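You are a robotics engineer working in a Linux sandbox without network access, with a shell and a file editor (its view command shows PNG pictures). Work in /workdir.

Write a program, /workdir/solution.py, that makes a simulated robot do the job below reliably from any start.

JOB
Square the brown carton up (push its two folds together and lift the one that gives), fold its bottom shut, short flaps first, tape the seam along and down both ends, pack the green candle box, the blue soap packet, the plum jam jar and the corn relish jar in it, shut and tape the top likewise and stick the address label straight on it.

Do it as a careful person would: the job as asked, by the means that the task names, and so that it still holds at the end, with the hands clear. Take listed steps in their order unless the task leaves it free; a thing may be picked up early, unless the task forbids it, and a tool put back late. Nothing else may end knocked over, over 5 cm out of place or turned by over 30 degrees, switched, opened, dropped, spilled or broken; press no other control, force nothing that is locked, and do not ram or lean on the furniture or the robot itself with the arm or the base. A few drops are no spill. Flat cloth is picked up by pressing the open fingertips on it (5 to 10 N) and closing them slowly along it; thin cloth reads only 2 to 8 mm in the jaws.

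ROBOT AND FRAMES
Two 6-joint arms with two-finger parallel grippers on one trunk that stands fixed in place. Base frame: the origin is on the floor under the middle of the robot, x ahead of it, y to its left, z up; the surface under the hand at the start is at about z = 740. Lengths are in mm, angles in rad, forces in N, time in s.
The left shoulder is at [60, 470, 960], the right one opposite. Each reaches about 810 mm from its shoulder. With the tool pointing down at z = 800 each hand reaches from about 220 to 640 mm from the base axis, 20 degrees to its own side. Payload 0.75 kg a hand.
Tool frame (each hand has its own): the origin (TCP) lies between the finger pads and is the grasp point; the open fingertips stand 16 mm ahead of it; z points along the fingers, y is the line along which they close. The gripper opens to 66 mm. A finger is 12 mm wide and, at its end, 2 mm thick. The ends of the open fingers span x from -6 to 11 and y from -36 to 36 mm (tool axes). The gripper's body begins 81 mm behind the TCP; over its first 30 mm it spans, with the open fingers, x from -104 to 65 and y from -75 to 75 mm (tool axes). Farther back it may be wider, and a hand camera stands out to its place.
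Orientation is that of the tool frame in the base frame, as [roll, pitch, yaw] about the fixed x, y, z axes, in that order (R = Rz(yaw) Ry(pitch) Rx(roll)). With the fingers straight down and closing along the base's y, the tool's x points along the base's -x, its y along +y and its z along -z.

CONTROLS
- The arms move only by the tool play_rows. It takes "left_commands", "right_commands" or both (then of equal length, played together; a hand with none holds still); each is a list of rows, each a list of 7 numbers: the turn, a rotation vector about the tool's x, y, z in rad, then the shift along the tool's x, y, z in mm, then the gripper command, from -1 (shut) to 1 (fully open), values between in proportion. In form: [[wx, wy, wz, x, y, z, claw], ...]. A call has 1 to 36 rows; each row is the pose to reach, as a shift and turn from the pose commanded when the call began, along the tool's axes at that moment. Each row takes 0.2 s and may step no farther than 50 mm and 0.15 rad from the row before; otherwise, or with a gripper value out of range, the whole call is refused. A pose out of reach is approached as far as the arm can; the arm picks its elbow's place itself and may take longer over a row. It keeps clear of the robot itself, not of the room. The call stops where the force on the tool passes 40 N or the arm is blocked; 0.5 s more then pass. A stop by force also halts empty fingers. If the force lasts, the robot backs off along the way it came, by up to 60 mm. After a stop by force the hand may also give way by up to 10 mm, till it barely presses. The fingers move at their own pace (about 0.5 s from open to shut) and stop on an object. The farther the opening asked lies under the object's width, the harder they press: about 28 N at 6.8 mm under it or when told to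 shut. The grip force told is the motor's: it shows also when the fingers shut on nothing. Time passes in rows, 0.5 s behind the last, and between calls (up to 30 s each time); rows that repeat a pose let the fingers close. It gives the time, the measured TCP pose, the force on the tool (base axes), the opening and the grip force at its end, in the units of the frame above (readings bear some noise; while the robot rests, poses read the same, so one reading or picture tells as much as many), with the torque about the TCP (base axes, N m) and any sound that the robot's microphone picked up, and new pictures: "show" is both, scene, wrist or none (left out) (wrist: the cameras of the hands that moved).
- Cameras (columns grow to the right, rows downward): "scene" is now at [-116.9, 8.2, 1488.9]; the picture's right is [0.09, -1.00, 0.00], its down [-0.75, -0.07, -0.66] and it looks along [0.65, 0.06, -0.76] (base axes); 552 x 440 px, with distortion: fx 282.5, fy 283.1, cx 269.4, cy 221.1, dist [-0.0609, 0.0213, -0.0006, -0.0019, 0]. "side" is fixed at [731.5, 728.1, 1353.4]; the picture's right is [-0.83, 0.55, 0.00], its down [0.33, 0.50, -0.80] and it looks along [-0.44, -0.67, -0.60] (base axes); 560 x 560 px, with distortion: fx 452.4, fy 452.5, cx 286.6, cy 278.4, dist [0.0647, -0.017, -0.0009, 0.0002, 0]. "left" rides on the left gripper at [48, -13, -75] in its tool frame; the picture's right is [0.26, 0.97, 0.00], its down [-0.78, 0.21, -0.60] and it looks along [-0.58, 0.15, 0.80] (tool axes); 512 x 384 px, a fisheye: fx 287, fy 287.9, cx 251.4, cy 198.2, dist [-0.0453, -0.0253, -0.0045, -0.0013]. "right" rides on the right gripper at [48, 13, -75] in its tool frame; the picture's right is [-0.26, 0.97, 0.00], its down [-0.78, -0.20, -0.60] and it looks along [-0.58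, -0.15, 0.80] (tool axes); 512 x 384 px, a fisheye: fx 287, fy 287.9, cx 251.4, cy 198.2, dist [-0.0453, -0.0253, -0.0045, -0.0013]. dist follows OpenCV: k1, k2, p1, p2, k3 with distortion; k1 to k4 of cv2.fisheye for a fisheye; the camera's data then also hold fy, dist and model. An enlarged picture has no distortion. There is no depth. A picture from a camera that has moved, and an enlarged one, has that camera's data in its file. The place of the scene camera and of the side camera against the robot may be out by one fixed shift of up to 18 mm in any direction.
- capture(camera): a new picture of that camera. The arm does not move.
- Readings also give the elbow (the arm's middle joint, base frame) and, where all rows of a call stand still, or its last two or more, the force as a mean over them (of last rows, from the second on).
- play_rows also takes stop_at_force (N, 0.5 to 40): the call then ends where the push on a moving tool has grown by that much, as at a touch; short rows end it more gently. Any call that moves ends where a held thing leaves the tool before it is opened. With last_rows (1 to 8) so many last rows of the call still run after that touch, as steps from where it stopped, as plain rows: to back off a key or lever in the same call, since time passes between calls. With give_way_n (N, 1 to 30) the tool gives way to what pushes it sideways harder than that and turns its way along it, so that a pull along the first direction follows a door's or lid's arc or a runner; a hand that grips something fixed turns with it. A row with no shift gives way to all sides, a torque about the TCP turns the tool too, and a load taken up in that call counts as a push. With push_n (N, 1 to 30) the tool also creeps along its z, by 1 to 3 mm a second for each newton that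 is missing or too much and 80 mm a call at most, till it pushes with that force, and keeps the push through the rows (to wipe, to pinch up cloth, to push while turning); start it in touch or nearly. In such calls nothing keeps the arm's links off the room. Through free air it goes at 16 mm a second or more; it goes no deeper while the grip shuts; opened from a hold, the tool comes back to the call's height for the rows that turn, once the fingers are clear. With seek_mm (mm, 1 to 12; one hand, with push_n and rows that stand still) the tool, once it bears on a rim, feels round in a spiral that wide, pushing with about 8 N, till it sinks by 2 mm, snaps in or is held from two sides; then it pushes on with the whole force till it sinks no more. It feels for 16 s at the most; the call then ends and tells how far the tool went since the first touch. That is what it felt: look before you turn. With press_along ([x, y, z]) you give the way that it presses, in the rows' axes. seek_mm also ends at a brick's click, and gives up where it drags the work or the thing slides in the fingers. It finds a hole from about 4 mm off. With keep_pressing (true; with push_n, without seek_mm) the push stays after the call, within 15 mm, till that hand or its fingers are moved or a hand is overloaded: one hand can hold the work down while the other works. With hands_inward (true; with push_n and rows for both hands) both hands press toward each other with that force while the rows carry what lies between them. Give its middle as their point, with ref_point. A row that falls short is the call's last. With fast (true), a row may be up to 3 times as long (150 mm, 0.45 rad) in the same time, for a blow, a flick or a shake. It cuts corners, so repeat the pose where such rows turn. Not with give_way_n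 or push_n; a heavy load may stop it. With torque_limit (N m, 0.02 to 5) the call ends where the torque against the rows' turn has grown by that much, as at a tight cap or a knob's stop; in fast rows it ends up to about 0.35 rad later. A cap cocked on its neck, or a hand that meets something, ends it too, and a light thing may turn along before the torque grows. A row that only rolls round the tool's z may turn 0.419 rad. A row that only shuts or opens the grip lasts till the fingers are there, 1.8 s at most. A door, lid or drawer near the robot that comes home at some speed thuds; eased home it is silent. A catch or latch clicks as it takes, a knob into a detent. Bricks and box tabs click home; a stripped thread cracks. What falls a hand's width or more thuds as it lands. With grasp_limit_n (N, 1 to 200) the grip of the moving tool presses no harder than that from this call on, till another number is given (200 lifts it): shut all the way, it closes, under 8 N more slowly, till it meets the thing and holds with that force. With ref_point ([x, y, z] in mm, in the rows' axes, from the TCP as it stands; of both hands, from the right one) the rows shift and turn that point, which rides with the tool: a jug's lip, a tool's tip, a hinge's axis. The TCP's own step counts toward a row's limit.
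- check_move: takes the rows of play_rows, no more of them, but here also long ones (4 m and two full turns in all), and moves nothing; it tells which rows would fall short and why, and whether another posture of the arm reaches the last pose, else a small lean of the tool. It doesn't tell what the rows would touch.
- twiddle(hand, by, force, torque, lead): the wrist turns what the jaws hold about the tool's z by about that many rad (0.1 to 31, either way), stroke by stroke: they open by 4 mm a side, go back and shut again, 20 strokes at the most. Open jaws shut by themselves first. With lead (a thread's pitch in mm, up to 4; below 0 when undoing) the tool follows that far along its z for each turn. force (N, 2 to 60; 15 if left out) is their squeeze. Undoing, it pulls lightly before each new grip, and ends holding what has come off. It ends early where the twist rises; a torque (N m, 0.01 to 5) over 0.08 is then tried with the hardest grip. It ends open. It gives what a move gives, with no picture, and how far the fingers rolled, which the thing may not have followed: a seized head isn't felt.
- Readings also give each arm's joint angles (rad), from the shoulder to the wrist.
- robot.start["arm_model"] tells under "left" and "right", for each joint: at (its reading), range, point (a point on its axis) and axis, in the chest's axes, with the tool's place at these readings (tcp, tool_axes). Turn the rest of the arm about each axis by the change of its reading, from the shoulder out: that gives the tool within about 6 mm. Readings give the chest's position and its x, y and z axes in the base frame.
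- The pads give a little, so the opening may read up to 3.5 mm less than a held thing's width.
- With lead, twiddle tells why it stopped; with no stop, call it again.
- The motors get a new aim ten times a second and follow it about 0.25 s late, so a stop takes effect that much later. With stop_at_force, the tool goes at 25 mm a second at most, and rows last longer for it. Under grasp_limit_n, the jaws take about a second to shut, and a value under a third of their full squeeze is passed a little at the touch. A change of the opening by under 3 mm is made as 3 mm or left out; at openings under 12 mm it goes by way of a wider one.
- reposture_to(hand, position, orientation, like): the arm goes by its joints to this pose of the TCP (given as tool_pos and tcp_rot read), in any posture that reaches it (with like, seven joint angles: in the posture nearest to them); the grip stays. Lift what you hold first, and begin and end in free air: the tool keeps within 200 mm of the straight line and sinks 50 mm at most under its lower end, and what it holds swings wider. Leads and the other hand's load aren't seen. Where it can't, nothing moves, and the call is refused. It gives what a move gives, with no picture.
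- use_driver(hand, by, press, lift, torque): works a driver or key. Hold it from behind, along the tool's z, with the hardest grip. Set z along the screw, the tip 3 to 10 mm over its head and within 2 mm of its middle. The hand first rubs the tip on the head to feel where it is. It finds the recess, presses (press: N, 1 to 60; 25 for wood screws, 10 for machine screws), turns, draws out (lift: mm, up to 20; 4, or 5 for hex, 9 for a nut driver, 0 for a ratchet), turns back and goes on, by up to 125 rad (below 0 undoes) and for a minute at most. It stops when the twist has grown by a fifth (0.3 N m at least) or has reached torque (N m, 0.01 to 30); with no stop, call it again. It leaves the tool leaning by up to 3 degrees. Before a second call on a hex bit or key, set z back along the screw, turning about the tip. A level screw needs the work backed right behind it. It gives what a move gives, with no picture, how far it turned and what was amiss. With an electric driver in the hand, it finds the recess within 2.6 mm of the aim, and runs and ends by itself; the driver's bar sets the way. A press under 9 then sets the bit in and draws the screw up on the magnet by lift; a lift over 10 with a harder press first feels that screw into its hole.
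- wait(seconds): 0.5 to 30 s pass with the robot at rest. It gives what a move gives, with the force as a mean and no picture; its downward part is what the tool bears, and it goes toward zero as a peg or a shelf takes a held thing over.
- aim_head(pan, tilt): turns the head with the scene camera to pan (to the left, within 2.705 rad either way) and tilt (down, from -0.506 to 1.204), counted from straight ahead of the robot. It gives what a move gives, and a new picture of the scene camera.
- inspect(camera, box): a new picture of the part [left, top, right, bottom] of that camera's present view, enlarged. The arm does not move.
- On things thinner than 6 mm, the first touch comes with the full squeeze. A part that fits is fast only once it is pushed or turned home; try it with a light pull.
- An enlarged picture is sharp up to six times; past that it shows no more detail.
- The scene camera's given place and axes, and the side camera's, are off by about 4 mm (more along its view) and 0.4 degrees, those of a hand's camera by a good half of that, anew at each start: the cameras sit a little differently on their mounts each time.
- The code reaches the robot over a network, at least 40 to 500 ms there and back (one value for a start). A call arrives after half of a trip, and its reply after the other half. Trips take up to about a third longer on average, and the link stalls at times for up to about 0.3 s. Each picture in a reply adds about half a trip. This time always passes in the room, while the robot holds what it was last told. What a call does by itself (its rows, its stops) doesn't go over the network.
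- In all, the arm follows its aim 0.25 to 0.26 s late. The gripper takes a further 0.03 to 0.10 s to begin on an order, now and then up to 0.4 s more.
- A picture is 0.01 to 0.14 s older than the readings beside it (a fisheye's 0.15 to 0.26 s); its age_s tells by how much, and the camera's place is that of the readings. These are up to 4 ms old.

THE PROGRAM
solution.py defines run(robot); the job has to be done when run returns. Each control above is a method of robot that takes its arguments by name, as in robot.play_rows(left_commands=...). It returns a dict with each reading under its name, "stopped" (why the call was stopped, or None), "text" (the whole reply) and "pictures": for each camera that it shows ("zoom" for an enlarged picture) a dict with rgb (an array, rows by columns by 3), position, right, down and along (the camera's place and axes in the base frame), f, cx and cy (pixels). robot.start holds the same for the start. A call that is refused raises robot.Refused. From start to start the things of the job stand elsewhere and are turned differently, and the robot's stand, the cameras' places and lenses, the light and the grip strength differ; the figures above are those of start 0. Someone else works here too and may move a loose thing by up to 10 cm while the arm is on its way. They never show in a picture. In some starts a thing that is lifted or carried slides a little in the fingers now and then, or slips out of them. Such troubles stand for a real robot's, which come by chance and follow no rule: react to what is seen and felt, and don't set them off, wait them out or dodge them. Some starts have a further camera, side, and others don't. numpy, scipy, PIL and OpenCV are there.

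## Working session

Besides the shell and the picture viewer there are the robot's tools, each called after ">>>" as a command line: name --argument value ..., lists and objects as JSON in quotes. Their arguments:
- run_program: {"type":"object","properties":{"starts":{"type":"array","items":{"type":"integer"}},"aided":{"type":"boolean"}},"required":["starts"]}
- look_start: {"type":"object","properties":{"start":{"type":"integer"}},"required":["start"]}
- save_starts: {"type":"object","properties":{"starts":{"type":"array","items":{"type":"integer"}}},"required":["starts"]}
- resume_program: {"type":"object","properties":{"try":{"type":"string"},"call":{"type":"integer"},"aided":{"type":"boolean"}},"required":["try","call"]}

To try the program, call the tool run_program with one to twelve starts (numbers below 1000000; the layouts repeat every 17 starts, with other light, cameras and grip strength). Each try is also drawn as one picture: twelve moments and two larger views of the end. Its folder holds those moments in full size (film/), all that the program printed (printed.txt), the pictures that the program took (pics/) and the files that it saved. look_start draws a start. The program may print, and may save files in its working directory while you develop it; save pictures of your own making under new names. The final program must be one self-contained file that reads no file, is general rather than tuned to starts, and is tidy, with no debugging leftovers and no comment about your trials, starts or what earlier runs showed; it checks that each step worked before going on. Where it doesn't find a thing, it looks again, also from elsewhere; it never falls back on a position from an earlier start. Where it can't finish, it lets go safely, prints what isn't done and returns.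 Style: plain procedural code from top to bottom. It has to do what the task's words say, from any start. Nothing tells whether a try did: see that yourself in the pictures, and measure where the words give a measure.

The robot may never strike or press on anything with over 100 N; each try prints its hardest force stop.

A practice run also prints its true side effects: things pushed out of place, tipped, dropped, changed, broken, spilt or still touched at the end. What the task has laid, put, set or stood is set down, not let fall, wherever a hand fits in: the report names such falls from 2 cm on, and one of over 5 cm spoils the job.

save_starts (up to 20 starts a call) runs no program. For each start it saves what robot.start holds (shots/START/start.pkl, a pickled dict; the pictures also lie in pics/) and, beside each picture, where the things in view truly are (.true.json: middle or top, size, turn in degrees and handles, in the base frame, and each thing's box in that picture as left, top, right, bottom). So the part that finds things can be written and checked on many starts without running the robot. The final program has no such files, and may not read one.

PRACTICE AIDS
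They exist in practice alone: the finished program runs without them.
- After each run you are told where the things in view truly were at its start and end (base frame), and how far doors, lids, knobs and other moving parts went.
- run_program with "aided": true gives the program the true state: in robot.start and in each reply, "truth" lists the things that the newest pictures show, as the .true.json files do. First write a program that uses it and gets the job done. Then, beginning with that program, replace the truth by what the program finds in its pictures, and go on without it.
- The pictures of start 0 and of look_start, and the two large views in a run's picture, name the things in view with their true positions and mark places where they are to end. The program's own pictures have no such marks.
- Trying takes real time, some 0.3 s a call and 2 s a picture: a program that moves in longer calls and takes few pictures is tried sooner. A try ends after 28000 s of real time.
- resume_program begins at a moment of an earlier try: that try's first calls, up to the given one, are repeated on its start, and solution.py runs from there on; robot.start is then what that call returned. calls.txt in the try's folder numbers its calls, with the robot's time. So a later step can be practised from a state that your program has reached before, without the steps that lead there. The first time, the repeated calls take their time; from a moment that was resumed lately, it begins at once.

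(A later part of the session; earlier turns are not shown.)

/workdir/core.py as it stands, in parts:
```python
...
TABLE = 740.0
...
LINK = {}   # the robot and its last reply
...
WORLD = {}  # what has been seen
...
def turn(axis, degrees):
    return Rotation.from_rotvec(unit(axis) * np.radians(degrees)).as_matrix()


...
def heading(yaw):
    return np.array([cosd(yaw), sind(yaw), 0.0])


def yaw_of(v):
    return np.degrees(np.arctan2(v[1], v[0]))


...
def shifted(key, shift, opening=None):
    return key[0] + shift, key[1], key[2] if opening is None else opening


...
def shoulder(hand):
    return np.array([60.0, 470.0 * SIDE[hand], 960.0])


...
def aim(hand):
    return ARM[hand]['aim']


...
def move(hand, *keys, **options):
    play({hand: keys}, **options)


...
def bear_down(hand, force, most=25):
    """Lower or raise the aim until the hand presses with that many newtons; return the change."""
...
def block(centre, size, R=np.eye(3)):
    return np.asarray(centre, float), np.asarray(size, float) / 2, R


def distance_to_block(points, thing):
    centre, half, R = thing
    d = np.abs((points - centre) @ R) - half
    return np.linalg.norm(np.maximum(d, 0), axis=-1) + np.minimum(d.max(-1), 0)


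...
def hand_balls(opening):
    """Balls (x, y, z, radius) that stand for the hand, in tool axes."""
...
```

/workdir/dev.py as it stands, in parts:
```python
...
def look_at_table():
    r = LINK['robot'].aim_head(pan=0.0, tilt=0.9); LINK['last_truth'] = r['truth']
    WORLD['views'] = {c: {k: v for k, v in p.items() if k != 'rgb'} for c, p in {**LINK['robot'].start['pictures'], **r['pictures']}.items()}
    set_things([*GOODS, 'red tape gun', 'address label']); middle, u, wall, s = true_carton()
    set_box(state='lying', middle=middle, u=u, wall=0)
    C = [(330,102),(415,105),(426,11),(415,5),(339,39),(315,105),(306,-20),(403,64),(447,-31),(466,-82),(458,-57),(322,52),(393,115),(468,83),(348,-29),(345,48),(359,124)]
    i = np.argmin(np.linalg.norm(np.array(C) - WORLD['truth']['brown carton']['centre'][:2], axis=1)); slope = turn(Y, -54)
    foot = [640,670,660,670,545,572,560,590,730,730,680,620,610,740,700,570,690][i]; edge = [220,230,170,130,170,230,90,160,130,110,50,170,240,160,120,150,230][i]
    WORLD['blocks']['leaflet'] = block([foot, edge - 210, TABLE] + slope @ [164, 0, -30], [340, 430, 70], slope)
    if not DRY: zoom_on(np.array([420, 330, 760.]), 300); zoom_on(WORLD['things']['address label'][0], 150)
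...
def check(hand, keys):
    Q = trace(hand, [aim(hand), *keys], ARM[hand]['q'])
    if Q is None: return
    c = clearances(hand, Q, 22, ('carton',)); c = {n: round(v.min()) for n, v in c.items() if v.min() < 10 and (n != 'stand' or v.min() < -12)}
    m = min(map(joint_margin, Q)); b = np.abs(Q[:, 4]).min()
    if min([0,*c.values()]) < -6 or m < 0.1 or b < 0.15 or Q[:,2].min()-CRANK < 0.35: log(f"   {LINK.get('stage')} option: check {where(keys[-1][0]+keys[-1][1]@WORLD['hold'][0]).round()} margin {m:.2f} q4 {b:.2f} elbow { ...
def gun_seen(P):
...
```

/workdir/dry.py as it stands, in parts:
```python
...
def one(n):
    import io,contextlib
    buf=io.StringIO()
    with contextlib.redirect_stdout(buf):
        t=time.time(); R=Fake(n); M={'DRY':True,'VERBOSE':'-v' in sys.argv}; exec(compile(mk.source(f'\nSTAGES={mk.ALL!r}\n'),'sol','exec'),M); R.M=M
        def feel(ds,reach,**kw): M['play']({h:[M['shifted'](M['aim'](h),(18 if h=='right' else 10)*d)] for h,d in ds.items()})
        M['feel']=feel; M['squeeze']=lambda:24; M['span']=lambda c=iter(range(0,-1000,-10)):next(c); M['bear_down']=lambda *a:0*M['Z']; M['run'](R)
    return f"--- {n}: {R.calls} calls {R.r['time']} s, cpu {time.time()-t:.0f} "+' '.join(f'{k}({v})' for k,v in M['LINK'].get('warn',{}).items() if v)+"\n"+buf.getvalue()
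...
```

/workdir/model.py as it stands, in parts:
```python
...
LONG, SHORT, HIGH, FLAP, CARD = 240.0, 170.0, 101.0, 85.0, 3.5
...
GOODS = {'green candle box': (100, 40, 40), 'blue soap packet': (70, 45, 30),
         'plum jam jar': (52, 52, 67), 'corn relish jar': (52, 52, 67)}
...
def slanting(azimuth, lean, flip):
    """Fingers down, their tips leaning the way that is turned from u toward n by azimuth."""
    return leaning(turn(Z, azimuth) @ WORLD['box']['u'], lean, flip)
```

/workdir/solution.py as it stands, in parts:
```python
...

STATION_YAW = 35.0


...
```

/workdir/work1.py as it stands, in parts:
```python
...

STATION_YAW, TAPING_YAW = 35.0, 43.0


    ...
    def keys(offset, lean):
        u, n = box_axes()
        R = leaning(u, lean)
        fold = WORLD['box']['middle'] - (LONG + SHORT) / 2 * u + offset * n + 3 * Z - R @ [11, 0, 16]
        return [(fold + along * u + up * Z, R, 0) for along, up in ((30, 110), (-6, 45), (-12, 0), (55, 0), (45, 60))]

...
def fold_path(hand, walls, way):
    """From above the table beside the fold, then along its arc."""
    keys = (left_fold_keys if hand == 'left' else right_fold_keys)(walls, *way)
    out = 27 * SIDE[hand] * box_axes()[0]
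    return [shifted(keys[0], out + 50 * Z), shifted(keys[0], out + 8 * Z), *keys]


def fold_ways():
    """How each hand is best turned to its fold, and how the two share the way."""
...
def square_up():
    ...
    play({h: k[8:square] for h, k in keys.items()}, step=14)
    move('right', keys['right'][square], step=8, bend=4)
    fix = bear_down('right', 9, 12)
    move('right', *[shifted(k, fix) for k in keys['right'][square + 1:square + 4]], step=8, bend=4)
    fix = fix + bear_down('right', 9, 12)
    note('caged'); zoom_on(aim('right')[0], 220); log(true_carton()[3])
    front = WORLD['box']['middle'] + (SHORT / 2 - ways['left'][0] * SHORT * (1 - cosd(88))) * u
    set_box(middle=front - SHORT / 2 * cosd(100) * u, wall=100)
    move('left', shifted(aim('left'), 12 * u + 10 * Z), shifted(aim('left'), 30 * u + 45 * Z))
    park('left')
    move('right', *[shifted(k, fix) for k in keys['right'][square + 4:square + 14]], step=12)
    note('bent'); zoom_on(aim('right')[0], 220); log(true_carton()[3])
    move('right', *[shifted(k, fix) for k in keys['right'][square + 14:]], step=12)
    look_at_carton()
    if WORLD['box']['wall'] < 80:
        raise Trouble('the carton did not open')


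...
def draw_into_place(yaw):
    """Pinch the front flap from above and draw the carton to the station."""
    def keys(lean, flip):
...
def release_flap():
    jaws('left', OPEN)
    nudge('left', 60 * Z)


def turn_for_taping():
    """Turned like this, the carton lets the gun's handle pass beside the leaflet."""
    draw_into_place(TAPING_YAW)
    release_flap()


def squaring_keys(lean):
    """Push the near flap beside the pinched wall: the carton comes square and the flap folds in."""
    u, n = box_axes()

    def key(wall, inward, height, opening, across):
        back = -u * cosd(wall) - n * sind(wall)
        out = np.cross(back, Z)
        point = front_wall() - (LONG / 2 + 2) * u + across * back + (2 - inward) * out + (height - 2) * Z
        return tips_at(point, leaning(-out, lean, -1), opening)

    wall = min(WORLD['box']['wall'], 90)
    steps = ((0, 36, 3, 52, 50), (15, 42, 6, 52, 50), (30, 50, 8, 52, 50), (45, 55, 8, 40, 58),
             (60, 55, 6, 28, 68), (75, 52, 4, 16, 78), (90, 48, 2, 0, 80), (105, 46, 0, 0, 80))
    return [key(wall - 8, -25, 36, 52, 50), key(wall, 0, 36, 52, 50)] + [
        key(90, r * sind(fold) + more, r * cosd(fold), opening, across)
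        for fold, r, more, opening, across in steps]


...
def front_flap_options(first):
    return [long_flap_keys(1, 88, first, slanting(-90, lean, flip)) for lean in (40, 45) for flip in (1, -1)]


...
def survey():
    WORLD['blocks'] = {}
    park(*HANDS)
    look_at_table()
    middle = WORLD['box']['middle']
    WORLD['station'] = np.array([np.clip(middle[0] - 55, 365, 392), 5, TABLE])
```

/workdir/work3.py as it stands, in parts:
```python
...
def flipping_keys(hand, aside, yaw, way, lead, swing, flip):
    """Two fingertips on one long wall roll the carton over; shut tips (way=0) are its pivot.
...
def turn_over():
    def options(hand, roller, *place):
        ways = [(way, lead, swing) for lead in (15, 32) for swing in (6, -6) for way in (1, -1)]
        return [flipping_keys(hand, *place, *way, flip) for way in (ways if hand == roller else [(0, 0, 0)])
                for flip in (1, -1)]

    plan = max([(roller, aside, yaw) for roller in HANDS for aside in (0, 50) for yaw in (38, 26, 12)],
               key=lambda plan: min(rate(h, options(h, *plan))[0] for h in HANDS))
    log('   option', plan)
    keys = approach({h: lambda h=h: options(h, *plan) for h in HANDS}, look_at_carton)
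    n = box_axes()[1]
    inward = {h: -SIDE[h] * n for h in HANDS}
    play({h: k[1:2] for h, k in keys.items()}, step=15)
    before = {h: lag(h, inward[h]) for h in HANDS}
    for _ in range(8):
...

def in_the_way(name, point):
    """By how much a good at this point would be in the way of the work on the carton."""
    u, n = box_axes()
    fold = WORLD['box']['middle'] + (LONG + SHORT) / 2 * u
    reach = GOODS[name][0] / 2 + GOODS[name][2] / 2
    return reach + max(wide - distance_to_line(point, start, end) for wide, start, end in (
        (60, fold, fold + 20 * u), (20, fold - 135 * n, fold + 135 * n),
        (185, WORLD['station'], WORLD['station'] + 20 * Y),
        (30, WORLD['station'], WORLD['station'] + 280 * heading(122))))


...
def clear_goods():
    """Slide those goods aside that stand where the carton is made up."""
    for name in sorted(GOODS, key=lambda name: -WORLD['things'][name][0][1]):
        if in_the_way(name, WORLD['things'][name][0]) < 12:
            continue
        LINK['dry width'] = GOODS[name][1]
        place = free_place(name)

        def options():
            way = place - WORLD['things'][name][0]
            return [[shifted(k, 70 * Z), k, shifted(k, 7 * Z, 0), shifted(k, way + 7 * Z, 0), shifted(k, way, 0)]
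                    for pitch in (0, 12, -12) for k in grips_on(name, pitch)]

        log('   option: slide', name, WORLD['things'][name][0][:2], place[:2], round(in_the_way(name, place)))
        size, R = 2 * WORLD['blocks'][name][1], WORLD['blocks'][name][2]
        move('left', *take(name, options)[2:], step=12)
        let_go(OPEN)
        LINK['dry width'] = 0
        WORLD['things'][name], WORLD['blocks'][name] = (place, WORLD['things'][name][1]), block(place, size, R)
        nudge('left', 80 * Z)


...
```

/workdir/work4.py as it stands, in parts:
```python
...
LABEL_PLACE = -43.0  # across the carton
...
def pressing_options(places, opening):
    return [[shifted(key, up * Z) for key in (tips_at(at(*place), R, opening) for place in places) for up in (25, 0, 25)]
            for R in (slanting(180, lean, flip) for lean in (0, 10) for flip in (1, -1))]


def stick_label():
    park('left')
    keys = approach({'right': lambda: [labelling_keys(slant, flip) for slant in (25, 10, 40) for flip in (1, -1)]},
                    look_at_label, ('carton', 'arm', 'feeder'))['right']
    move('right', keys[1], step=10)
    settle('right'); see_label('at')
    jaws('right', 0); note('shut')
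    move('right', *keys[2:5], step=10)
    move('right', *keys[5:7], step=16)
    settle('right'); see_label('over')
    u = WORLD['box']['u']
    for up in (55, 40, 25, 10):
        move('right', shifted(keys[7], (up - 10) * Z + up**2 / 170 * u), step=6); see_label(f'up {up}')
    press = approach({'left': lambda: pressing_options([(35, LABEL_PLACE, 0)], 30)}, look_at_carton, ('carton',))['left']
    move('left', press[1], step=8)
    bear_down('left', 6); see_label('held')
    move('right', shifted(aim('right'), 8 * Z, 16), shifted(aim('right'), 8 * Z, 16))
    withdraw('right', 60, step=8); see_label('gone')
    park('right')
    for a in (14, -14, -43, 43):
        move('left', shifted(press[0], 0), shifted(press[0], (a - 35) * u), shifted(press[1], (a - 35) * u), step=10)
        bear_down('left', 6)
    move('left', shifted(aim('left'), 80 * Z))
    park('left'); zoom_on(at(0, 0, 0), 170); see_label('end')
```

```bash
cd /workdir && python3 - <<'E'
s=open('work1.py').read()
s=s.replace("STATION_YAW, TAPING_YAW = 35.0, 43.0\n","STATION_YAW = 35.0\n")
a=s.index("def turn_for_taping"); b=s.index("def squaring_keys")
s=s[:a]+'''def turn_for_taping():
    """The nearer the leaflet, the farther the carton is turned, so that the gun passes beside it."""
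    yaw = np.interp(WORLD['station'][0], [365, 392], [35 if WORLD['box']['state'] == 'standing' else 42, 31])
    if abs(yaw_of(WORLD['box']['u']) - yaw) > 2.5 or np.linalg.norm(WORLD['box']['middle'] - WORLD['station']) > 12:
        draw_into_place(yaw)
        release_flap()


'''+s[b:]
s=s.replace("    return [shifted(keys[0], out + 50 * Z), shifted(keys[0], out + 8 * Z), *keys]","    return [shifted(keys[0], out + 50 * Z), shifted(keys[0], out + 8 * Z), *keys,\n            shifted(keys[-1], out / 2 + 10 * Z), shifted(keys[-1], out + 45 * Z)]")
s=s.replace("    move('left', shifted(aim('left'), 12 * u + 10 * Z), shifted(aim('left'), 30 * u + 45 * Z))\n","    move('left', *keys['left'][-2:])\n")
s=s.replace("keys['right'][square + 14:]]","keys['right'][square + 14:-2]]")
s=s.replace("    WORLD['station'] =","""    foot, slope = max(545, middle[0] + 200), turn(Y, -54)
    WORLD['blocks'].setdefault('leaflet', block([foot, -40, TABLE] + slope @ [164, 0, -35], [328, 560, 70], slope))
    WORLD['station'] =""")
s=s.replace("slanting(-90, lean, flip)) for lean in (40, 45) for flip in (1, -1)]","slanting(azimuth, lean, flip))\n            for azimuth in (-90, -110) for lean in (40, 46) for flip in (1, -1)]")
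open('work1.py','w').write(s)
s=open('work3.py').read()
a=s.index("def in_the_way"); b=s.index("        def options():\n            way = place")
s=s[:a]+'''def room_at(name, point, low_keys):
    """How far a good at this point is from the carton's station and from the left hand at these keys."""
    _, half, turned = WORLD['blocks'][name]
    balls = hand_balls(0)
    station = block(WORLD['station'] + 10 * Y, [LONG + 80, SHORT + 80, 400], turn(Z, STATION_YAW))
    return min(distance_to_block(point, station) - half[0],
               *[(distance_to_block(p + balls[:, :3] @ R.T, (point, half, turned)) - balls[:, 3]).min()
                 for p, R, _ in low_keys])


def free_place(name, low_keys):
    """The nearest place out of the way to which a good can be slid in a straight line."""
    start, radius = WORLD['things'][name][0], np.hypot(*GOODS[name][:2]) / 2 - 8 * ('jar' in name)
    front = min(WORLD['things'][good][0][0] for good in GOODS) - 5

    def cost(place):
        line = np.linspace(start, place, 10)
        room = np.min([distance_to_block(line, other) - radius for key, other in WORLD['blocks'].items()
                       if key != name], 0)
        reach = np.linalg.norm((place - shoulder('left'))[:2])
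        return (np.linalg.norm(place - start) + 15 * max(0, 30 - room_at(name, place, low_keys))
                + 8 * max(0, 40 - room[-1])
                + 100 * max(0, min(10, room[0]) - room.min(), front - place[0], 170 - reach, reach - 540))

    return min([start + distance * heading(yaw) for distance in range(30, 240, 20) for yaw in range(-15, 196, 15)],
               key=cost)


def clear_goods():
    """Slide those goods aside that stand where the carton is made up."""
    low_keys = [*fold_path('left', [2], fold_ways()['left'])[1:3],
                *[flipping_keys('left', 15, yaw, 0, 0, 0, 1)[-1] for yaw in (24, 34)]]
    for name in sorted(GOODS, key=lambda name: -WORLD['things'][name][0][1]):
        if room_at(name, WORLD['things'][name][0], low_keys) > 8:
            continue
        LINK['dry width'] = GOODS[name][1]
        place = free_place(name, low_keys)

'''+s[b:]
s=s.replace("round(in_the_way(name, place)))","[round(room_at(name, p, low_keys)) for p in (WORLD['things'][name][0], place)])")
s=s.replace("for yaw in (38, 26, 12)]","for yaw in (34, 24, 12)]")
open('work3.py','w').write(s)
s=open('work4.py').read()
s=s.replace("slanting(180, lean, flip) for lean in (0, 10) for flip in (1, -1))]","slanting(-90, lean, flip) for lean in (15, 25, 35) for flip in (1, -1))]")
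s=s.replace("pressing_options([(35, LABEL_PLACE, 0)], 30)","pressing_options([(a, LABEL_PLACE + b, 0) for a, b in ((28, 10), (-28, 10), (-28, -20), (28, -20))], 27)")
a=s.index("    for a in (14, -14, -43, 43):"); b=s.index("    move('left', shifted(aim('left'), 80 * Z))")
s=s[:a]+"""    for i in range(2, len(press) - 1, 3):
        move('left', *press[i:i + 3], step=10)
        bear_down('left', 6)
"""+s[b:]
open('work4.py','w').write(s)
s=open('dev.py').read()
s=s.replace("    WORLD['blocks']['leaflet'] = block(","    if globals().get('TRUE_LEAFLET'): WORLD['blocks']['leaflet'] = block(")
s=s.replace("if min([0,*c.values()]) < -6 or","if min([0,*[v + 12 * (n in ('stand', 'arm')) - 10 * (n == 'leaflet') for n, v in c.items()]]) < -6 or")
open('dev.py','w').write(s)
s=open('dry.py').read()
s=s.replace("'VERBOSE':'-v' in sys.argv}","'VERBOSE':'-v' in sys.argv,'TRUE_LEAFLET':'-l' in sys.argv}")
open('dry.py','w').write(s)
E
export OMP_NUM_THREADS=1; time python3 dry.py 2>&1 | cut -c1-300
```

```text
--- 0: 311 calls 729.2 s, cpu 10 take_gun():l(leaflet=-1) stick_label:l(arm=-11)
   option ('right', 0, 24)
--- 1: 310 calls 736.0 s, cpu 10 stick_label:l(arm=-11)
   option: slide blue soap packet [410. 298.] [425. 324.] [2, 21]
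   option ('right', 0, 24)
--- 2: 317 calls 757.8 s, cpu 9 stick_label:l(arm=-12)
   option: slide corn relish jar [377. 233.] [348.  225.2] [5, 5]
   option: slide blue soap packet [468. 209.] [489.2 230.2] [-9, 20]
   option ('right', 0, 24)
--- 3: 317 calls 755.0 s, cpu 10 pack_all:l7(carton=-41,relish=-4) stick_label:l(arm=-11)
   option: slide corn relish jar [305. 205.] [305. 275.] [-26, 12]
   option: slide blue soap packet [410. 198.] [340. 198.] [-36, 2]
   option ('right', 0, 24)
--- 4: 321 calls 758.6 s, cpu 10 stick_label:l(arm=-11)
   option: slide corn relish jar [223. 235.] [230.8 264. ] [4, 11]
   option ('right', 0, 24)
--- 5: 314 calls 739.0 s, cpu 10 take_gun():l(leaflet=-1) stick_label:l(arm=-11)
   option ('right', 0, 24)
--- 6: 330 calls 776.2 s, cpu 10 take_gun():l(leaflet=-1) stick_label:r(stand=-18) stick_label:l(arm=-12)
   option: slide corn relish jar [242. 206.] [263.2 227.2] [-8, -2]
   option: slide blue soap packet [327. 176.] [372.  253.9] [-6, 28]
   option ('right', 0, 24)
--- 7: 303 calls 725.4 s, cpu 9 stick_label:l(arm=-11)
   option ('right', 0, 24)
--- 8: 317 calls 757.8 s, cpu 9 stick_label:l(arm=-11)
   option: slide corn relish jar [398. 206.] [433.  266.6] [2, 34]
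   option ('right', 0, 24)
--- 9: 325 calls 776.6 s, cpu 10 stand_up:l(el=0.14) pack_all:l5(carton=-22) stick_label:l(arm=-11)
   option: slide corn relish jar [360. 135.] [378.1 202.6] [-39, 5]
   option: slide blue soap packet [472. 110.] [517.  187.9] [-68, 14]
   option ('right', 0, 24)
--- 10: 324 calls 769.5 s, cpu 9 clear_goods:r(feeder=-17) pack_all:l5(carton=-34) stick_label:l(arm=-12)
   option: slide green candle box [422. 253.] [396. 268.] [3, 30]
   option: slide corn relish jar [340. 148.] [355. 174.] [-12, -5]
   option ('left', 50, 12)
TROUBLE in stick_label the left hand cannot reach [447. -33. 939.] ['stick_label:1369', 'move:273', 'play:243', 'commands_for:228']
--- 11: 318 calls 757.4 s, cpu 9 clear_goods:r(feeder=-17) free_carton:l(relish=-4) take_gun():l(leaflet=-1) stick_label:r(stand=-28) stick_label:l(arm=-12)
   option ('right', 0, 24)
--- 12: 302 calls 715.6 s, cpu 9 stick_label:l(arm=-11)
   option ('right', 0, 24)
--- 13: 316 calls 740.0 s, cpu 9 stick_label:l(arm=-11)
   option: slide plum jam jar [478. 327.] [386.1 418.9] [6, 72]
   option ('left', 50, 24)
--- 14: 322 calls 763.6 s, cpu 12 pack_all:l8(jam=-1) stick_label:l(arm=-11)
   option: slide corn relish jar [335. 171.] [464.9 246. ] [-6, 29]
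   option ('right', 0, 24)
--- 15: 326 calls 753.8 s, cpu 10 stick_label:r(stand=-30) stick_label:l(arm=-12)
   option: slide plum jam jar [313. 335.] [269.7 360. ] [-8, 25]
   option: slide corn relish jar [274. 252.] [436.6 414.6] [3, 66]
   option ('right', 0, 24)
--- 16: 302 calls 712.8 s, cpu 10 turn_over:r(table=-21,feeder=-7) stick_label:l(arm=-11)
   option ('right', 50, 24)
real	1m26.999s
user	2m42.007s
sys	0m1.616s
```

```bash
cd /workdir && ls && wc -l core.py model.py work1.py work2.py work3.py work4.py dev.py dry.py mk.py && cat stages.txt && cat core.py
```

```text
core.py
dev.py
dry.py
lib2.py
mk.py
model.py
old
pics
runs
shots
solution.py
stages.txt
start0
tmp
vis.py
work1.py
work2.py
work3.py
work4.py
  502 core.py
   57 model.py
  384 work1.py
  143 work2.py
  204 work3.py
   80 work4.py
  136 dev.py
   53 dry.py
   17 mk.py
 1576 total
survey
clear_goods
free_carton
square_up
stand_up
fold_bottom_short_flaps
turn_for_taping
fold_long_flaps
take_gun
tape_seam
put_gun_back
turn_over
turn_for_taping()
spread_flaps
pack_all
shut_top
take_gun()
tape_seam()
put_gun_back()
stick_label
"""Make up a carton, pack it, tape it shut and label it.

Lengths are in mm and angles in degrees; only joint angles are in rad.
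A key is what a hand is to reach: (position, axes, opening of the jaws).
"""
import cv2
import numpy as np
from scipy.spatial.transform import Rotation

HANDS = ('left', 'right')
SIDE = {'left': 1.0, 'right': -1.0}
X, Y, Z = np.eye(3)
TABLE = 740.0
OPEN = 66.0
LIMITS = np.array([[-3.0, 3.0], [-1.78, 1.19], [0.07, 3.07],
                   [-3.0, 3.0], [-1.80, 2.16], [-3.0, 3.0]])
ELBOW = np.array([59.55, 0.0, 300.0])
UPPER_ARM, FOREARM, HAND = np.linalg.norm(ELBOW), 300.0, 199.7
CRANK = np.arctan2(ELBOW[0], ELBOW[2])
STIFFNESS = np.array([150, 265, 265, 60, 90, 22])  # N m per rad

LINK = {}   # the robot and its last reply
ARM = {}    # for each hand: its aim, its command and what it carries
WORLD = {}  # what has been seen


class Trouble(Exception):
    """A step did not work."""


# ---------------------------------------------------------------- geometry

def sind(a):
    return np.sin(np.radians(a))


def cosd(a):
    return np.cos(np.radians(a))


def unit(v):
    return np.asarray(v, float) / np.linalg.norm(v)


def turn(axis, degrees):
    return Rotation.from_rotvec(unit(axis) * np.radians(degrees)).as_matrix()


def about_z(rad):
    c, s = np.cos(rad), np.sin(rad)
    return np.array([[c, -s, 0], [s, c, 0], [0, 0, 1.0]])


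def about_y(rad):
    c, s = np.cos(rad), np.sin(rad)
    return np.array([[c, 0, s], [0, 1.0, 0], [-s, 0, c]])


def rotvec(R):
    return Rotation.from_matrix(R).as_rotvec()


def angle_between(A, B):
    return np.degrees(np.arccos(np.clip((np.trace(A.T @ B) - 1) / 2, -1, 1)))


def wrap(degrees, period=360):
    return (degrees + period / 2) % period - period / 2


def heading(yaw):
    return np.array([cosd(yaw), sind(yaw), 0.0])


def yaw_of(v):
    return np.degrees(np.arctan2(v[1], v[0]))


def axes(z, y):
    """Tool axes with the fingers along z, closing as nearly as can be along y."""
    z = unit(z)
    y = unit(y - z * (y @ z))
    return np.column_stack([np.cross(y, z), y, z])


def leaning(toward, lean, flip=1):
    """Fingers down, tips leaning one way and side by side; flip=1 turns the camera that way."""
    return axes(toward * sind(lean) - Z * cosd(lean), flip * np.cross(toward, Z))


def tips_at(point, R, opening, finger=0):
    """The key that puts one fingertip (finger=1 or -1, along y) or their middle at a point."""
    return point - R @ [2, finger * (opening / 2 + 1), 16], R, opening


def shifted(key, shift, opening=None):
    return key[0] + shift, key[1], key[2] if opening is None else opening


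def blend(a, b, t):
    R = a[1] @ Rotation.from_rotvec(rotvec(a[1].T @ b[1]) * t).as_matrix()
    return a[0] + (b[0] - a[0]) * t, R, b[2]


def divide(paths, step, bend):
    """Cut paths that are played together into steps of at most that length and angle."""
    out = {h: [] for h in paths}
    for i in range(1, len(next(iter(paths.values())))):
        size = max(max(np.linalg.norm(p[i][0] - p[i - 1][0]) / step,
                       angle_between(p[i][1], p[i - 1][1]) / bend) for p in paths.values())
        n = max(1, int(np.ceil(size - 1e-6)))
        for h, p in paths.items():
            out[h] += [blend(p[i - 1], p[i], (j + 1) / n) for j in range(n)]
    return out


# -------------------------------------------------------------- kinematics

def shoulder(hand):
    return np.array([60.0, 470.0 * SIDE[hand], 960.0])


def forward(hand, q):
    s = -SIDE[hand]
    waist = about_z(s * q[0])
    fore = waist @ about_y(q[1] + q[2])
    R = fore @ about_z(s * q[3]) @ about_y(q[4]) @ about_z(s * q[5])
    return shoulder(hand) + waist @ about_y(q[1]) @ ELBOW + FOREARM * fore[:, 2] + HAND * R[:, 2], R


def joint_margin(q):
    return min((q - LIMITS[:, 0]).min(), (LIMITS[:, 1] - q).min())


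def postures(hand, position, R):
    """The joint angles, within their ranges, that give this pose."""
    s = -SIDE[hand]
    w = position - HAND * R[:, 2] - shoulder(hand)
    d = np.linalg.norm(w)
    if not 60 < d < UPPER_ARM + FOREARM - 1:
        return []
    waist = np.arctan2(w[1], w[0])
    pitch = np.arctan2(np.hypot(w[0], w[1]), w[2])
    upper = pitch - CRANK - np.arccos((UPPER_ARM**2 + d * d - FOREARM**2) / (2 * UPPER_ARM * d))
    fore = pitch + np.arccos((FOREARM**2 + d * d - UPPER_ARM**2) / (2 * FOREARM * d))
    M = (about_z(waist) @ about_y(fore)).T @ R
    found = [np.array([s * waist, upper, fore - upper, s * np.arctan2(k * M[1, 2], k * M[0, 2]),
                       k * np.arccos(np.clip(M[2, 2], -1, 1)),
                       s * np.arctan2(k * M[2, 1], -k * M[2, 0])]) for k in (1, -1)]
    return [q for q in found if joint_margin(q) > 0]


def inverse(hand, position, R, near):
    return min(postures(hand, position, R), key=lambda q: np.abs(q - near).sum(), default=None)


def levers(hand, q):
    """How many metres the TCP moves for a radian of each joint."""
    return np.array([forward(hand, q + d)[0] for d in np.eye(6) / 1000]) - forward(hand, q)[0]


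def softness(q):
    """How far each joint trails its command through friction, and how far it sags."""
    reach = UPPER_ARM * np.sin(q[1] + CRANK) + FOREARM * np.sin(q[1] + q[2])
    return (np.array([4, 11 + 0.021 * reach, 9.5, 4, 6, 4]) / 1000,
            np.array([0, 0.07 * (reach - 235), 0, 0, 3, 0]) / 1000)


# ---------------------------------------------------------------- readings

def joints(hand):
    return np.delete(np.array(LINK['reply'][hand + '_joint angles'], float), 2)


def pose(hand):
    reply = LINK['reply']
    return (np.array(reply[hand + '_tool_pos'], float),
            Rotation.from_euler('xyz', reply[hand + '_tcp_rot']).as_matrix())


def gap(hand):
    return LINK['reply'][hand + '_finger_gap']


def aim(hand):
    return ARM[hand]['aim']


def lag(hand, direction):
    """How far the hand stays behind its aim: a measure of how hard it presses."""
    return (aim(hand)[0] - pose(hand)[0]) @ direction


def give(hand, direction):
    """How many mm the hand gives way to a newton."""
    return 1000 * np.sum((levers(hand, ARM[hand]['q']) @ direction)**2 / STIFFNESS)


def read_posture(hand):
    q = inverse(hand, *pose(hand), joints(hand))
    return joints(hand) if q is None else q


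# ------------------------------------------------------------------ motion

def adopt(hand):
    """Take the measured pose for the commanded one, as the robot does after a stop."""
    arm, q = ARM[hand], read_posture(hand)
    friction, sag = softness(q)
    arm.update(command=pose(hand), aim=(*pose(hand), arm['aim'][2]), q=q, target=q + arm['bias'],
               slack=np.clip((sag - arm['bias']) / friction, -1, 1))


def connect(robot):
    LINK.update(robot=robot, reply=robot.start)
    for hand in HANDS:
        ARM[hand] = {'aim': (None, None, OPEN), 'bias': np.zeros(6), 'load': None, 'force': None}
        adopt(hand)


def commands_for(hand, keys):
    """Commands that lead the soft joints through the keys, and the arm's state after them."""
    arm = dict(ARM[hand])
    out = [(*arm['command'], arm['aim'][2])]
    for position, R, opening in keys:
        q = inverse(hand, position, R, arm['q'])
        if q is None or np.abs(q - arm['q']).max() > 0.7:
            raise Trouble(f'the {hand} hand cannot reach {position.round()}')
        target = q + arm['bias']
        slack = np.clip(arm['slack'] + (target - arm['target']) / 0.001, -1, 1)
        arm.update(q=q, target=target, slack=slack, aim=(position, R, opening))
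        friction, sag = softness(q)
        push = 0 if arm['force'] is None else levers(hand, q) @ arm['force'] / STIFFNESS
        out.append((*forward(hand, target + friction * slack - sag + push), opening))
    return out, arm


def play(keys, step=25.0, bend=6.0, **options):
    """Move through {hand: [key, ...]}, by at most step mm and bend degrees a row."""
    count = max(len(k) for k in keys.values())
    wanted = divide({h: [aim(h), *k, *[k[-1]] * (count - len(k))] for h, k in keys.items()},
                    step, bend)
    planned = {h: commands_for(h, k) for h, k in wanted.items()}
    path = divide({h: p[0] for h, p in planned.items()}, 49.0, 8.45)
    total = len(next(iter(path.values())))
    size = int(np.ceil(total / np.ceil(total / 36)))
    ARM.update({h: p[1] for h, p in planned.items()})
    for first in range(0, total, size):
        rows = {}
        for h in path:
            p0, R0 = ARM[h]['command']
            part = path[h][first:first + size]
            rows[h + '_commands'] = [[*map(float, (*rotvec(R0.T @ R), *R0.T @ (p - p0))),
                                      float(np.clip(w / 33 - 1, -1, 1))] for p, R, w in part]
            ARM[h]['command'] = part[-1][:2]
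        reply = LINK['reply'] = LINK['robot'].play_rows(**rows, **options)
        LINK['heard'] = LINK.get('heard', '') + ''.join(
            line for line in reply['text'].split('\n') if 'heard' in line)
        short = [h for h in path if h + ' hand out of reach' in reply['text']]
        for h in path if reply['stopped'] else short:
            adopt(h)
        if short:
            raise Trouble(f'the {short[0]} hand fell short')
        if reply['stopped']:
            if 'held thing' not in reply['stopped'] or any(ARM[h]['load'] is not None for h in path):
                raise Trouble(reply['stopped'])
            row = first + int(reply['stopped'].split('row ')[1].split()[0].strip(':')) - 1
            return play({h: k[row * len(k) // total:] for h, k in wanted.items()},
                        step, bend, **options)


def move(hand, *keys, **options):
    play({hand: keys}, **options)


def nudge(hand, shift, opening=None, **options):
    move(hand, shifted(aim(hand), shift, opening), **options)


def withdraw(hand, distance, **options):
    nudge(hand, -distance * aim(hand)[1][:, 2], **options)


def jaws(hand, opening, **options):
    move(hand, *[shifted(aim(hand), 0, opening)] * 3, **options)


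def settle(*hands, rounds=3):
    """Correct the joints until the hands stand where they are aimed."""
    for _ in range(rounds):
        off = [h for h in hands if np.linalg.norm(pose(h)[0] - aim(h)[0]) > 1.2
               or angle_between(pose(h)[1], aim(h)[1]) > 1.2]
        if not off:
            return
        for h in off:
            error = ARM[h]['q'] - read_posture(h)
            error[np.abs(error) < 0.0015] = 0
            ARM[h]['bias'] = np.clip(ARM[h]['bias'] + 0.8 * error, -0.04, 0.04)
        play({h: [aim(h)] for h in off})


def feel(directions, reach, step=3.0, press=3.5):
    """Step along {hand: direction} until each hand trails by press mm more than it did."""
    least = {h: lag(h, d) for h, d in directions.items()}
    for _ in range(int(reach / step)):
        play({h: [shifted(aim(h), step * d)] for h, d in directions.items()})
        least = {h: min(least[h], lag(h, d)) for h, d in directions.items()}
        directions = {h: d for h, d in directions.items() if lag(h, d) - least[h] < press}
        if not directions:
            return
    raise Trouble(f'the {min(directions)} hand felt nothing')


def bear_down(hand, force, most=25):
    """Lower or raise the aim until the hand presses with that many newtons; return the change."""
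    change = 0
    for _ in range(3):
        step = np.clip(change + force * give(hand, Z) - lag(hand, -Z), -most, most) - change
        if abs(step) < 2:
            break
        nudge(hand, -step * Z, step=5)
        change += step
    return -change * Z


# ---------------------------------------------------------------- planning

def block(centre, size, R=np.eye(3)):
    return np.asarray(centre, float), np.asarray(size, float) / 2, R


def distance_to_block(points, thing):
    centre, half, R = thing
    d = np.abs((points - centre) @ R) - half
    return np.linalg.norm(np.maximum(d, 0), axis=-1) + np.minimum(d.max(-1), 0)


ROOM = {'table': block([500, 0, TABLE - 100], [2000, 3000, 200]),
        'stand': block([-20, 0, 790], [400, 1400, 130])}


def hand_balls(opening):
    """Balls (x, y, z, radius) that stand for the hand, in tool axes."""
    finger = ((-3, 2, 13, 3), (8, 2, 13, 3), (-5, 4, 0, 6), (9, 4, 0, 6), (-10, 7, -20, 8),
              (11, 7, -20, 8), (-17, 13, -42, 10), (13, 13, -42, 10), (0, 12, -62, 16))
    balls = [(x, s * (opening / 2 + y), z, r) for s in (1, -1) for x, y, z, r in finger]
    balls += [(x, s * y, -87, 14) for s in (1, -1) for x in (-10, 10) for y in (12, 37, 62)]
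    balls += [(49, 0, -75, 16), (-45, 0, -110, 15), (-76, 0, -103, 25), (-100, 0, -103, 25),
              (0, 0, -122, 33), (0, 0, -160, 33), (0, 0, -200, 33)]
    return np.array(balls, float)


def arm_balls(hand, Q, opening):
    """Centres and radii of the balls that stand for the arm and its load in the postures Q."""
    Q, s = np.atleast_2d(Q), -SIDE[hand]
    upper = Rotation.from_euler('ZY', np.c_[s * Q[:, 0], Q[:, 1]])
    fore = Rotation.from_euler('ZY', np.c_[s * Q[:, 0], Q[:, 1] + Q[:, 2]])
    R = (fore * Rotation.from_euler('ZYZ', np.c_[s * Q[:, 3], Q[:, 4], s * Q[:, 5]])).as_matrix()
    elbow = (shoulder(hand) + upper.apply(ELBOW))[:, None]
    wrist = elbow + fore.apply(FOREARM * Z)[:, None]
    balls = hand_balls(opening)
    if ARM[hand]['load'] is not None:
        balls = np.vstack([balls, ARM[hand]['load']])
    t = np.arange(1, 7)[None, :, None] / 6
    centres = [wrist + np.einsum('nij,mj->nmi', R, balls[:, :3] + HAND * Z),
               wrist + (elbow - wrist) * t, elbow + (shoulder(hand) - elbow) * t[:, :3]]
    return np.concatenate(centres, 1), np.r_[balls[:, 3], 40, 40, 28, 28, 30, 40, 35, 35, 35]


def clearances(hand, Q, opening, skip=()):
    """For each thing, how far the arm keeps from it in each of the postures Q."""
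    centres, radii = arm_balls(hand, Q, opening)
    out = {}
    for name, thing in {**ROOM, **WORLD['blocks']}.items():
        if name not in skip:
            out[name] = (distance_to_block(centres, thing) - radii).min(1)
    if 'arm' not in skip:
        other = HANDS[hand == 'left']
        theirs, their_radii = arm_balls(other, ARM[other]['q'], aim(other)[2])
        d = np.linalg.norm(centres[:, :, None] - theirs, axis=3) - radii[:, None] - their_radii
        out['arm'] = d.min((1, 2)) - 10
    return out


def clearance(hand, Q, opening, skip=()):
    return np.min(list(clearances(hand, Q, opening, skip).values()), 0)


def trace(hand, keys, q):
    """The postures along the keys from q on, or None where the arm cannot follow."""
    out = [q]
    for position, R, _ in divide({hand: keys}, 30, 7)[hand]:
        q = inverse(hand, position, R, out[-1])
        if q is None or np.abs(q - out[-1]).max() > 0.6:
            return None
        out.append(q)
    return np.array(out)


def rate(hand, options, skip=('carton', 'arm'), held=False):
    """Of some lists of keys, the one with most to spare: its marks, number and first posture.

    With held, the arm has to begin in the kind of posture that it has now.
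    """
    found = [(-1000, None, None)]
    for i, keys in enumerate(options):
        for q in postures(hand, *keys[0][:2]):
            change = np.abs(q - ARM[hand]['q'])
            Q = None if held and change[3:].max() > 1.5 else trace(hand, keys, q)
            if Q is None:
                continue
            room = clearances(hand, Q, max(k[2] for k in keys), skip)
            room['table'] = room['table'] + 15
            room = np.min(list(room.values()))
            spare = min(0.2, *map(joint_margin, Q))
            bent = min(0.35, np.abs(Q[:, 4]).min(), 1.5 * (Q[:, 2].min() - CRANK))
            found.append((50 * spare + 30 * bent + min(room, 15) - 0.25 * change.sum() - 0.1 * i, i, q))
    return max(found, key=lambda f: f[0])


def choose(hand, options, skip=('carton', 'arm'), held=False):
    _, number, q = rate(hand, options, skip, held)
    if q is None:
        raise Trouble(f'the {hand} hand cannot reach {options[0][0][0].round()}')
    return number, q


def room_along(hand, keys, thing):
    """How far the arm keeps from a thing along the keys."""
    Q = trace(hand, keys, choose(hand, [keys])[1])
    return clearances(hand, Q, max(k[2] for k in keys))[thing].min()


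def free_way(hand, goal, opening):
    """Postures that lead round the things to the goal posture."""
    start, rng, best = ARM[hand]['q'], np.random.default_rng(0), None
    room_start, room_goal = clearance(hand, [start, goal], opening) - 2
    for i in range(500):
        spread = min(0.5, 0.1 + i / 300) * np.array([0.7, 0.6, 0.7, 1, 1, 1])
        vias = [np.clip(start + (goal - start) * t + rng.normal([0, -0.15, 0, 0, 0, 0], spread),
                        LIMITS[:, 0] + 0.1, LIMITS[:, 1] - 0.1)
                for t in ([], [0.5], [0.1, 0.9])[min(i, 1 + i % 2)]]
        nodes = [start, *vias, goal]
        path = np.vstack([np.linspace(a, b, int(np.abs(b - a).max() / 0.07) + 2)[1:]
                          for a, b in zip(nodes, nodes[1:])])
        need = np.minimum(25, np.minimum(room_start + 60 * np.abs(path - start).max(1),
                                         room_goal + 60 * np.abs(path - goal).max(1)))
        lack = max(0, (need - clearance(hand, path, opening)).max())
        twist = np.abs(np.diff(path[:, 3]))[np.abs(path[1:, 4]) < 0.2].sum()
        cost = len(path) + 20 * lack + 8 * twist
        if best is None or cost < best[0]:
            best = cost, lack, path
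        if best[1] == 0 and (i == 0 or i > 40):
            break
    if best[1] > 15:
        raise Trouble(f'no free way for the {hand} hand')
    return best[2]


def travel(hand, goal, opening, step=48):
    """Go round the things to the goal posture."""
    ARM[hand]['bias'] = np.zeros(6)
    for _ in range(3):
        path = free_way(hand, goal, max(opening, aim(hand)[2]))
        try:
            move(hand, *[(*forward(hand, q), opening) for q in path], step=step, bend=8)
        except Trouble as trouble:
            if 'fell short' not in str(trouble):
                raise
        if np.abs(joints(hand) - goal).max() < 0.3:
            return
        ARM[hand]['q'] = read_posture(hand)
    raise Trouble(f'the {hand} arm does not take the posture')


def approach(options, look, skip=('carton', 'arm')):
    """Bring each hand to the start of its best list of keys, look again, and return the lists.

    options gives each hand a function that makes the lists from what was last seen.
    """
    for _ in range(4):
        picked = {}
        for hand, make in options.items():
            lists = make()
            picked[hand], q = choose(hand, lists, skip)
            travel(hand, q, lists[picked[hand]][0][2])
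        look()
        keys = {hand: make()[picked[hand]] for hand, make in options.items()}
        if all(np.linalg.norm(k[0][0] - aim(h)[0]) < 18 for h, k in keys.items()):
            play({h: k[:1] for h, k in keys.items()})
            settle(*keys)
            return keys
    raise Trouble('the work does not stay put')


def park(*hands):
    """Stand clear of the work and of the head camera's view."""
    for hand in hands:
        out = heading(15 * SIDE[hand])
        position = shoulder(hand) + 260 * out + 130 * Z
        q = max(postures(hand, position, leaning(out, 0, -1)), key=joint_margin)
        travel(hand, q, aim(hand)[2])
```

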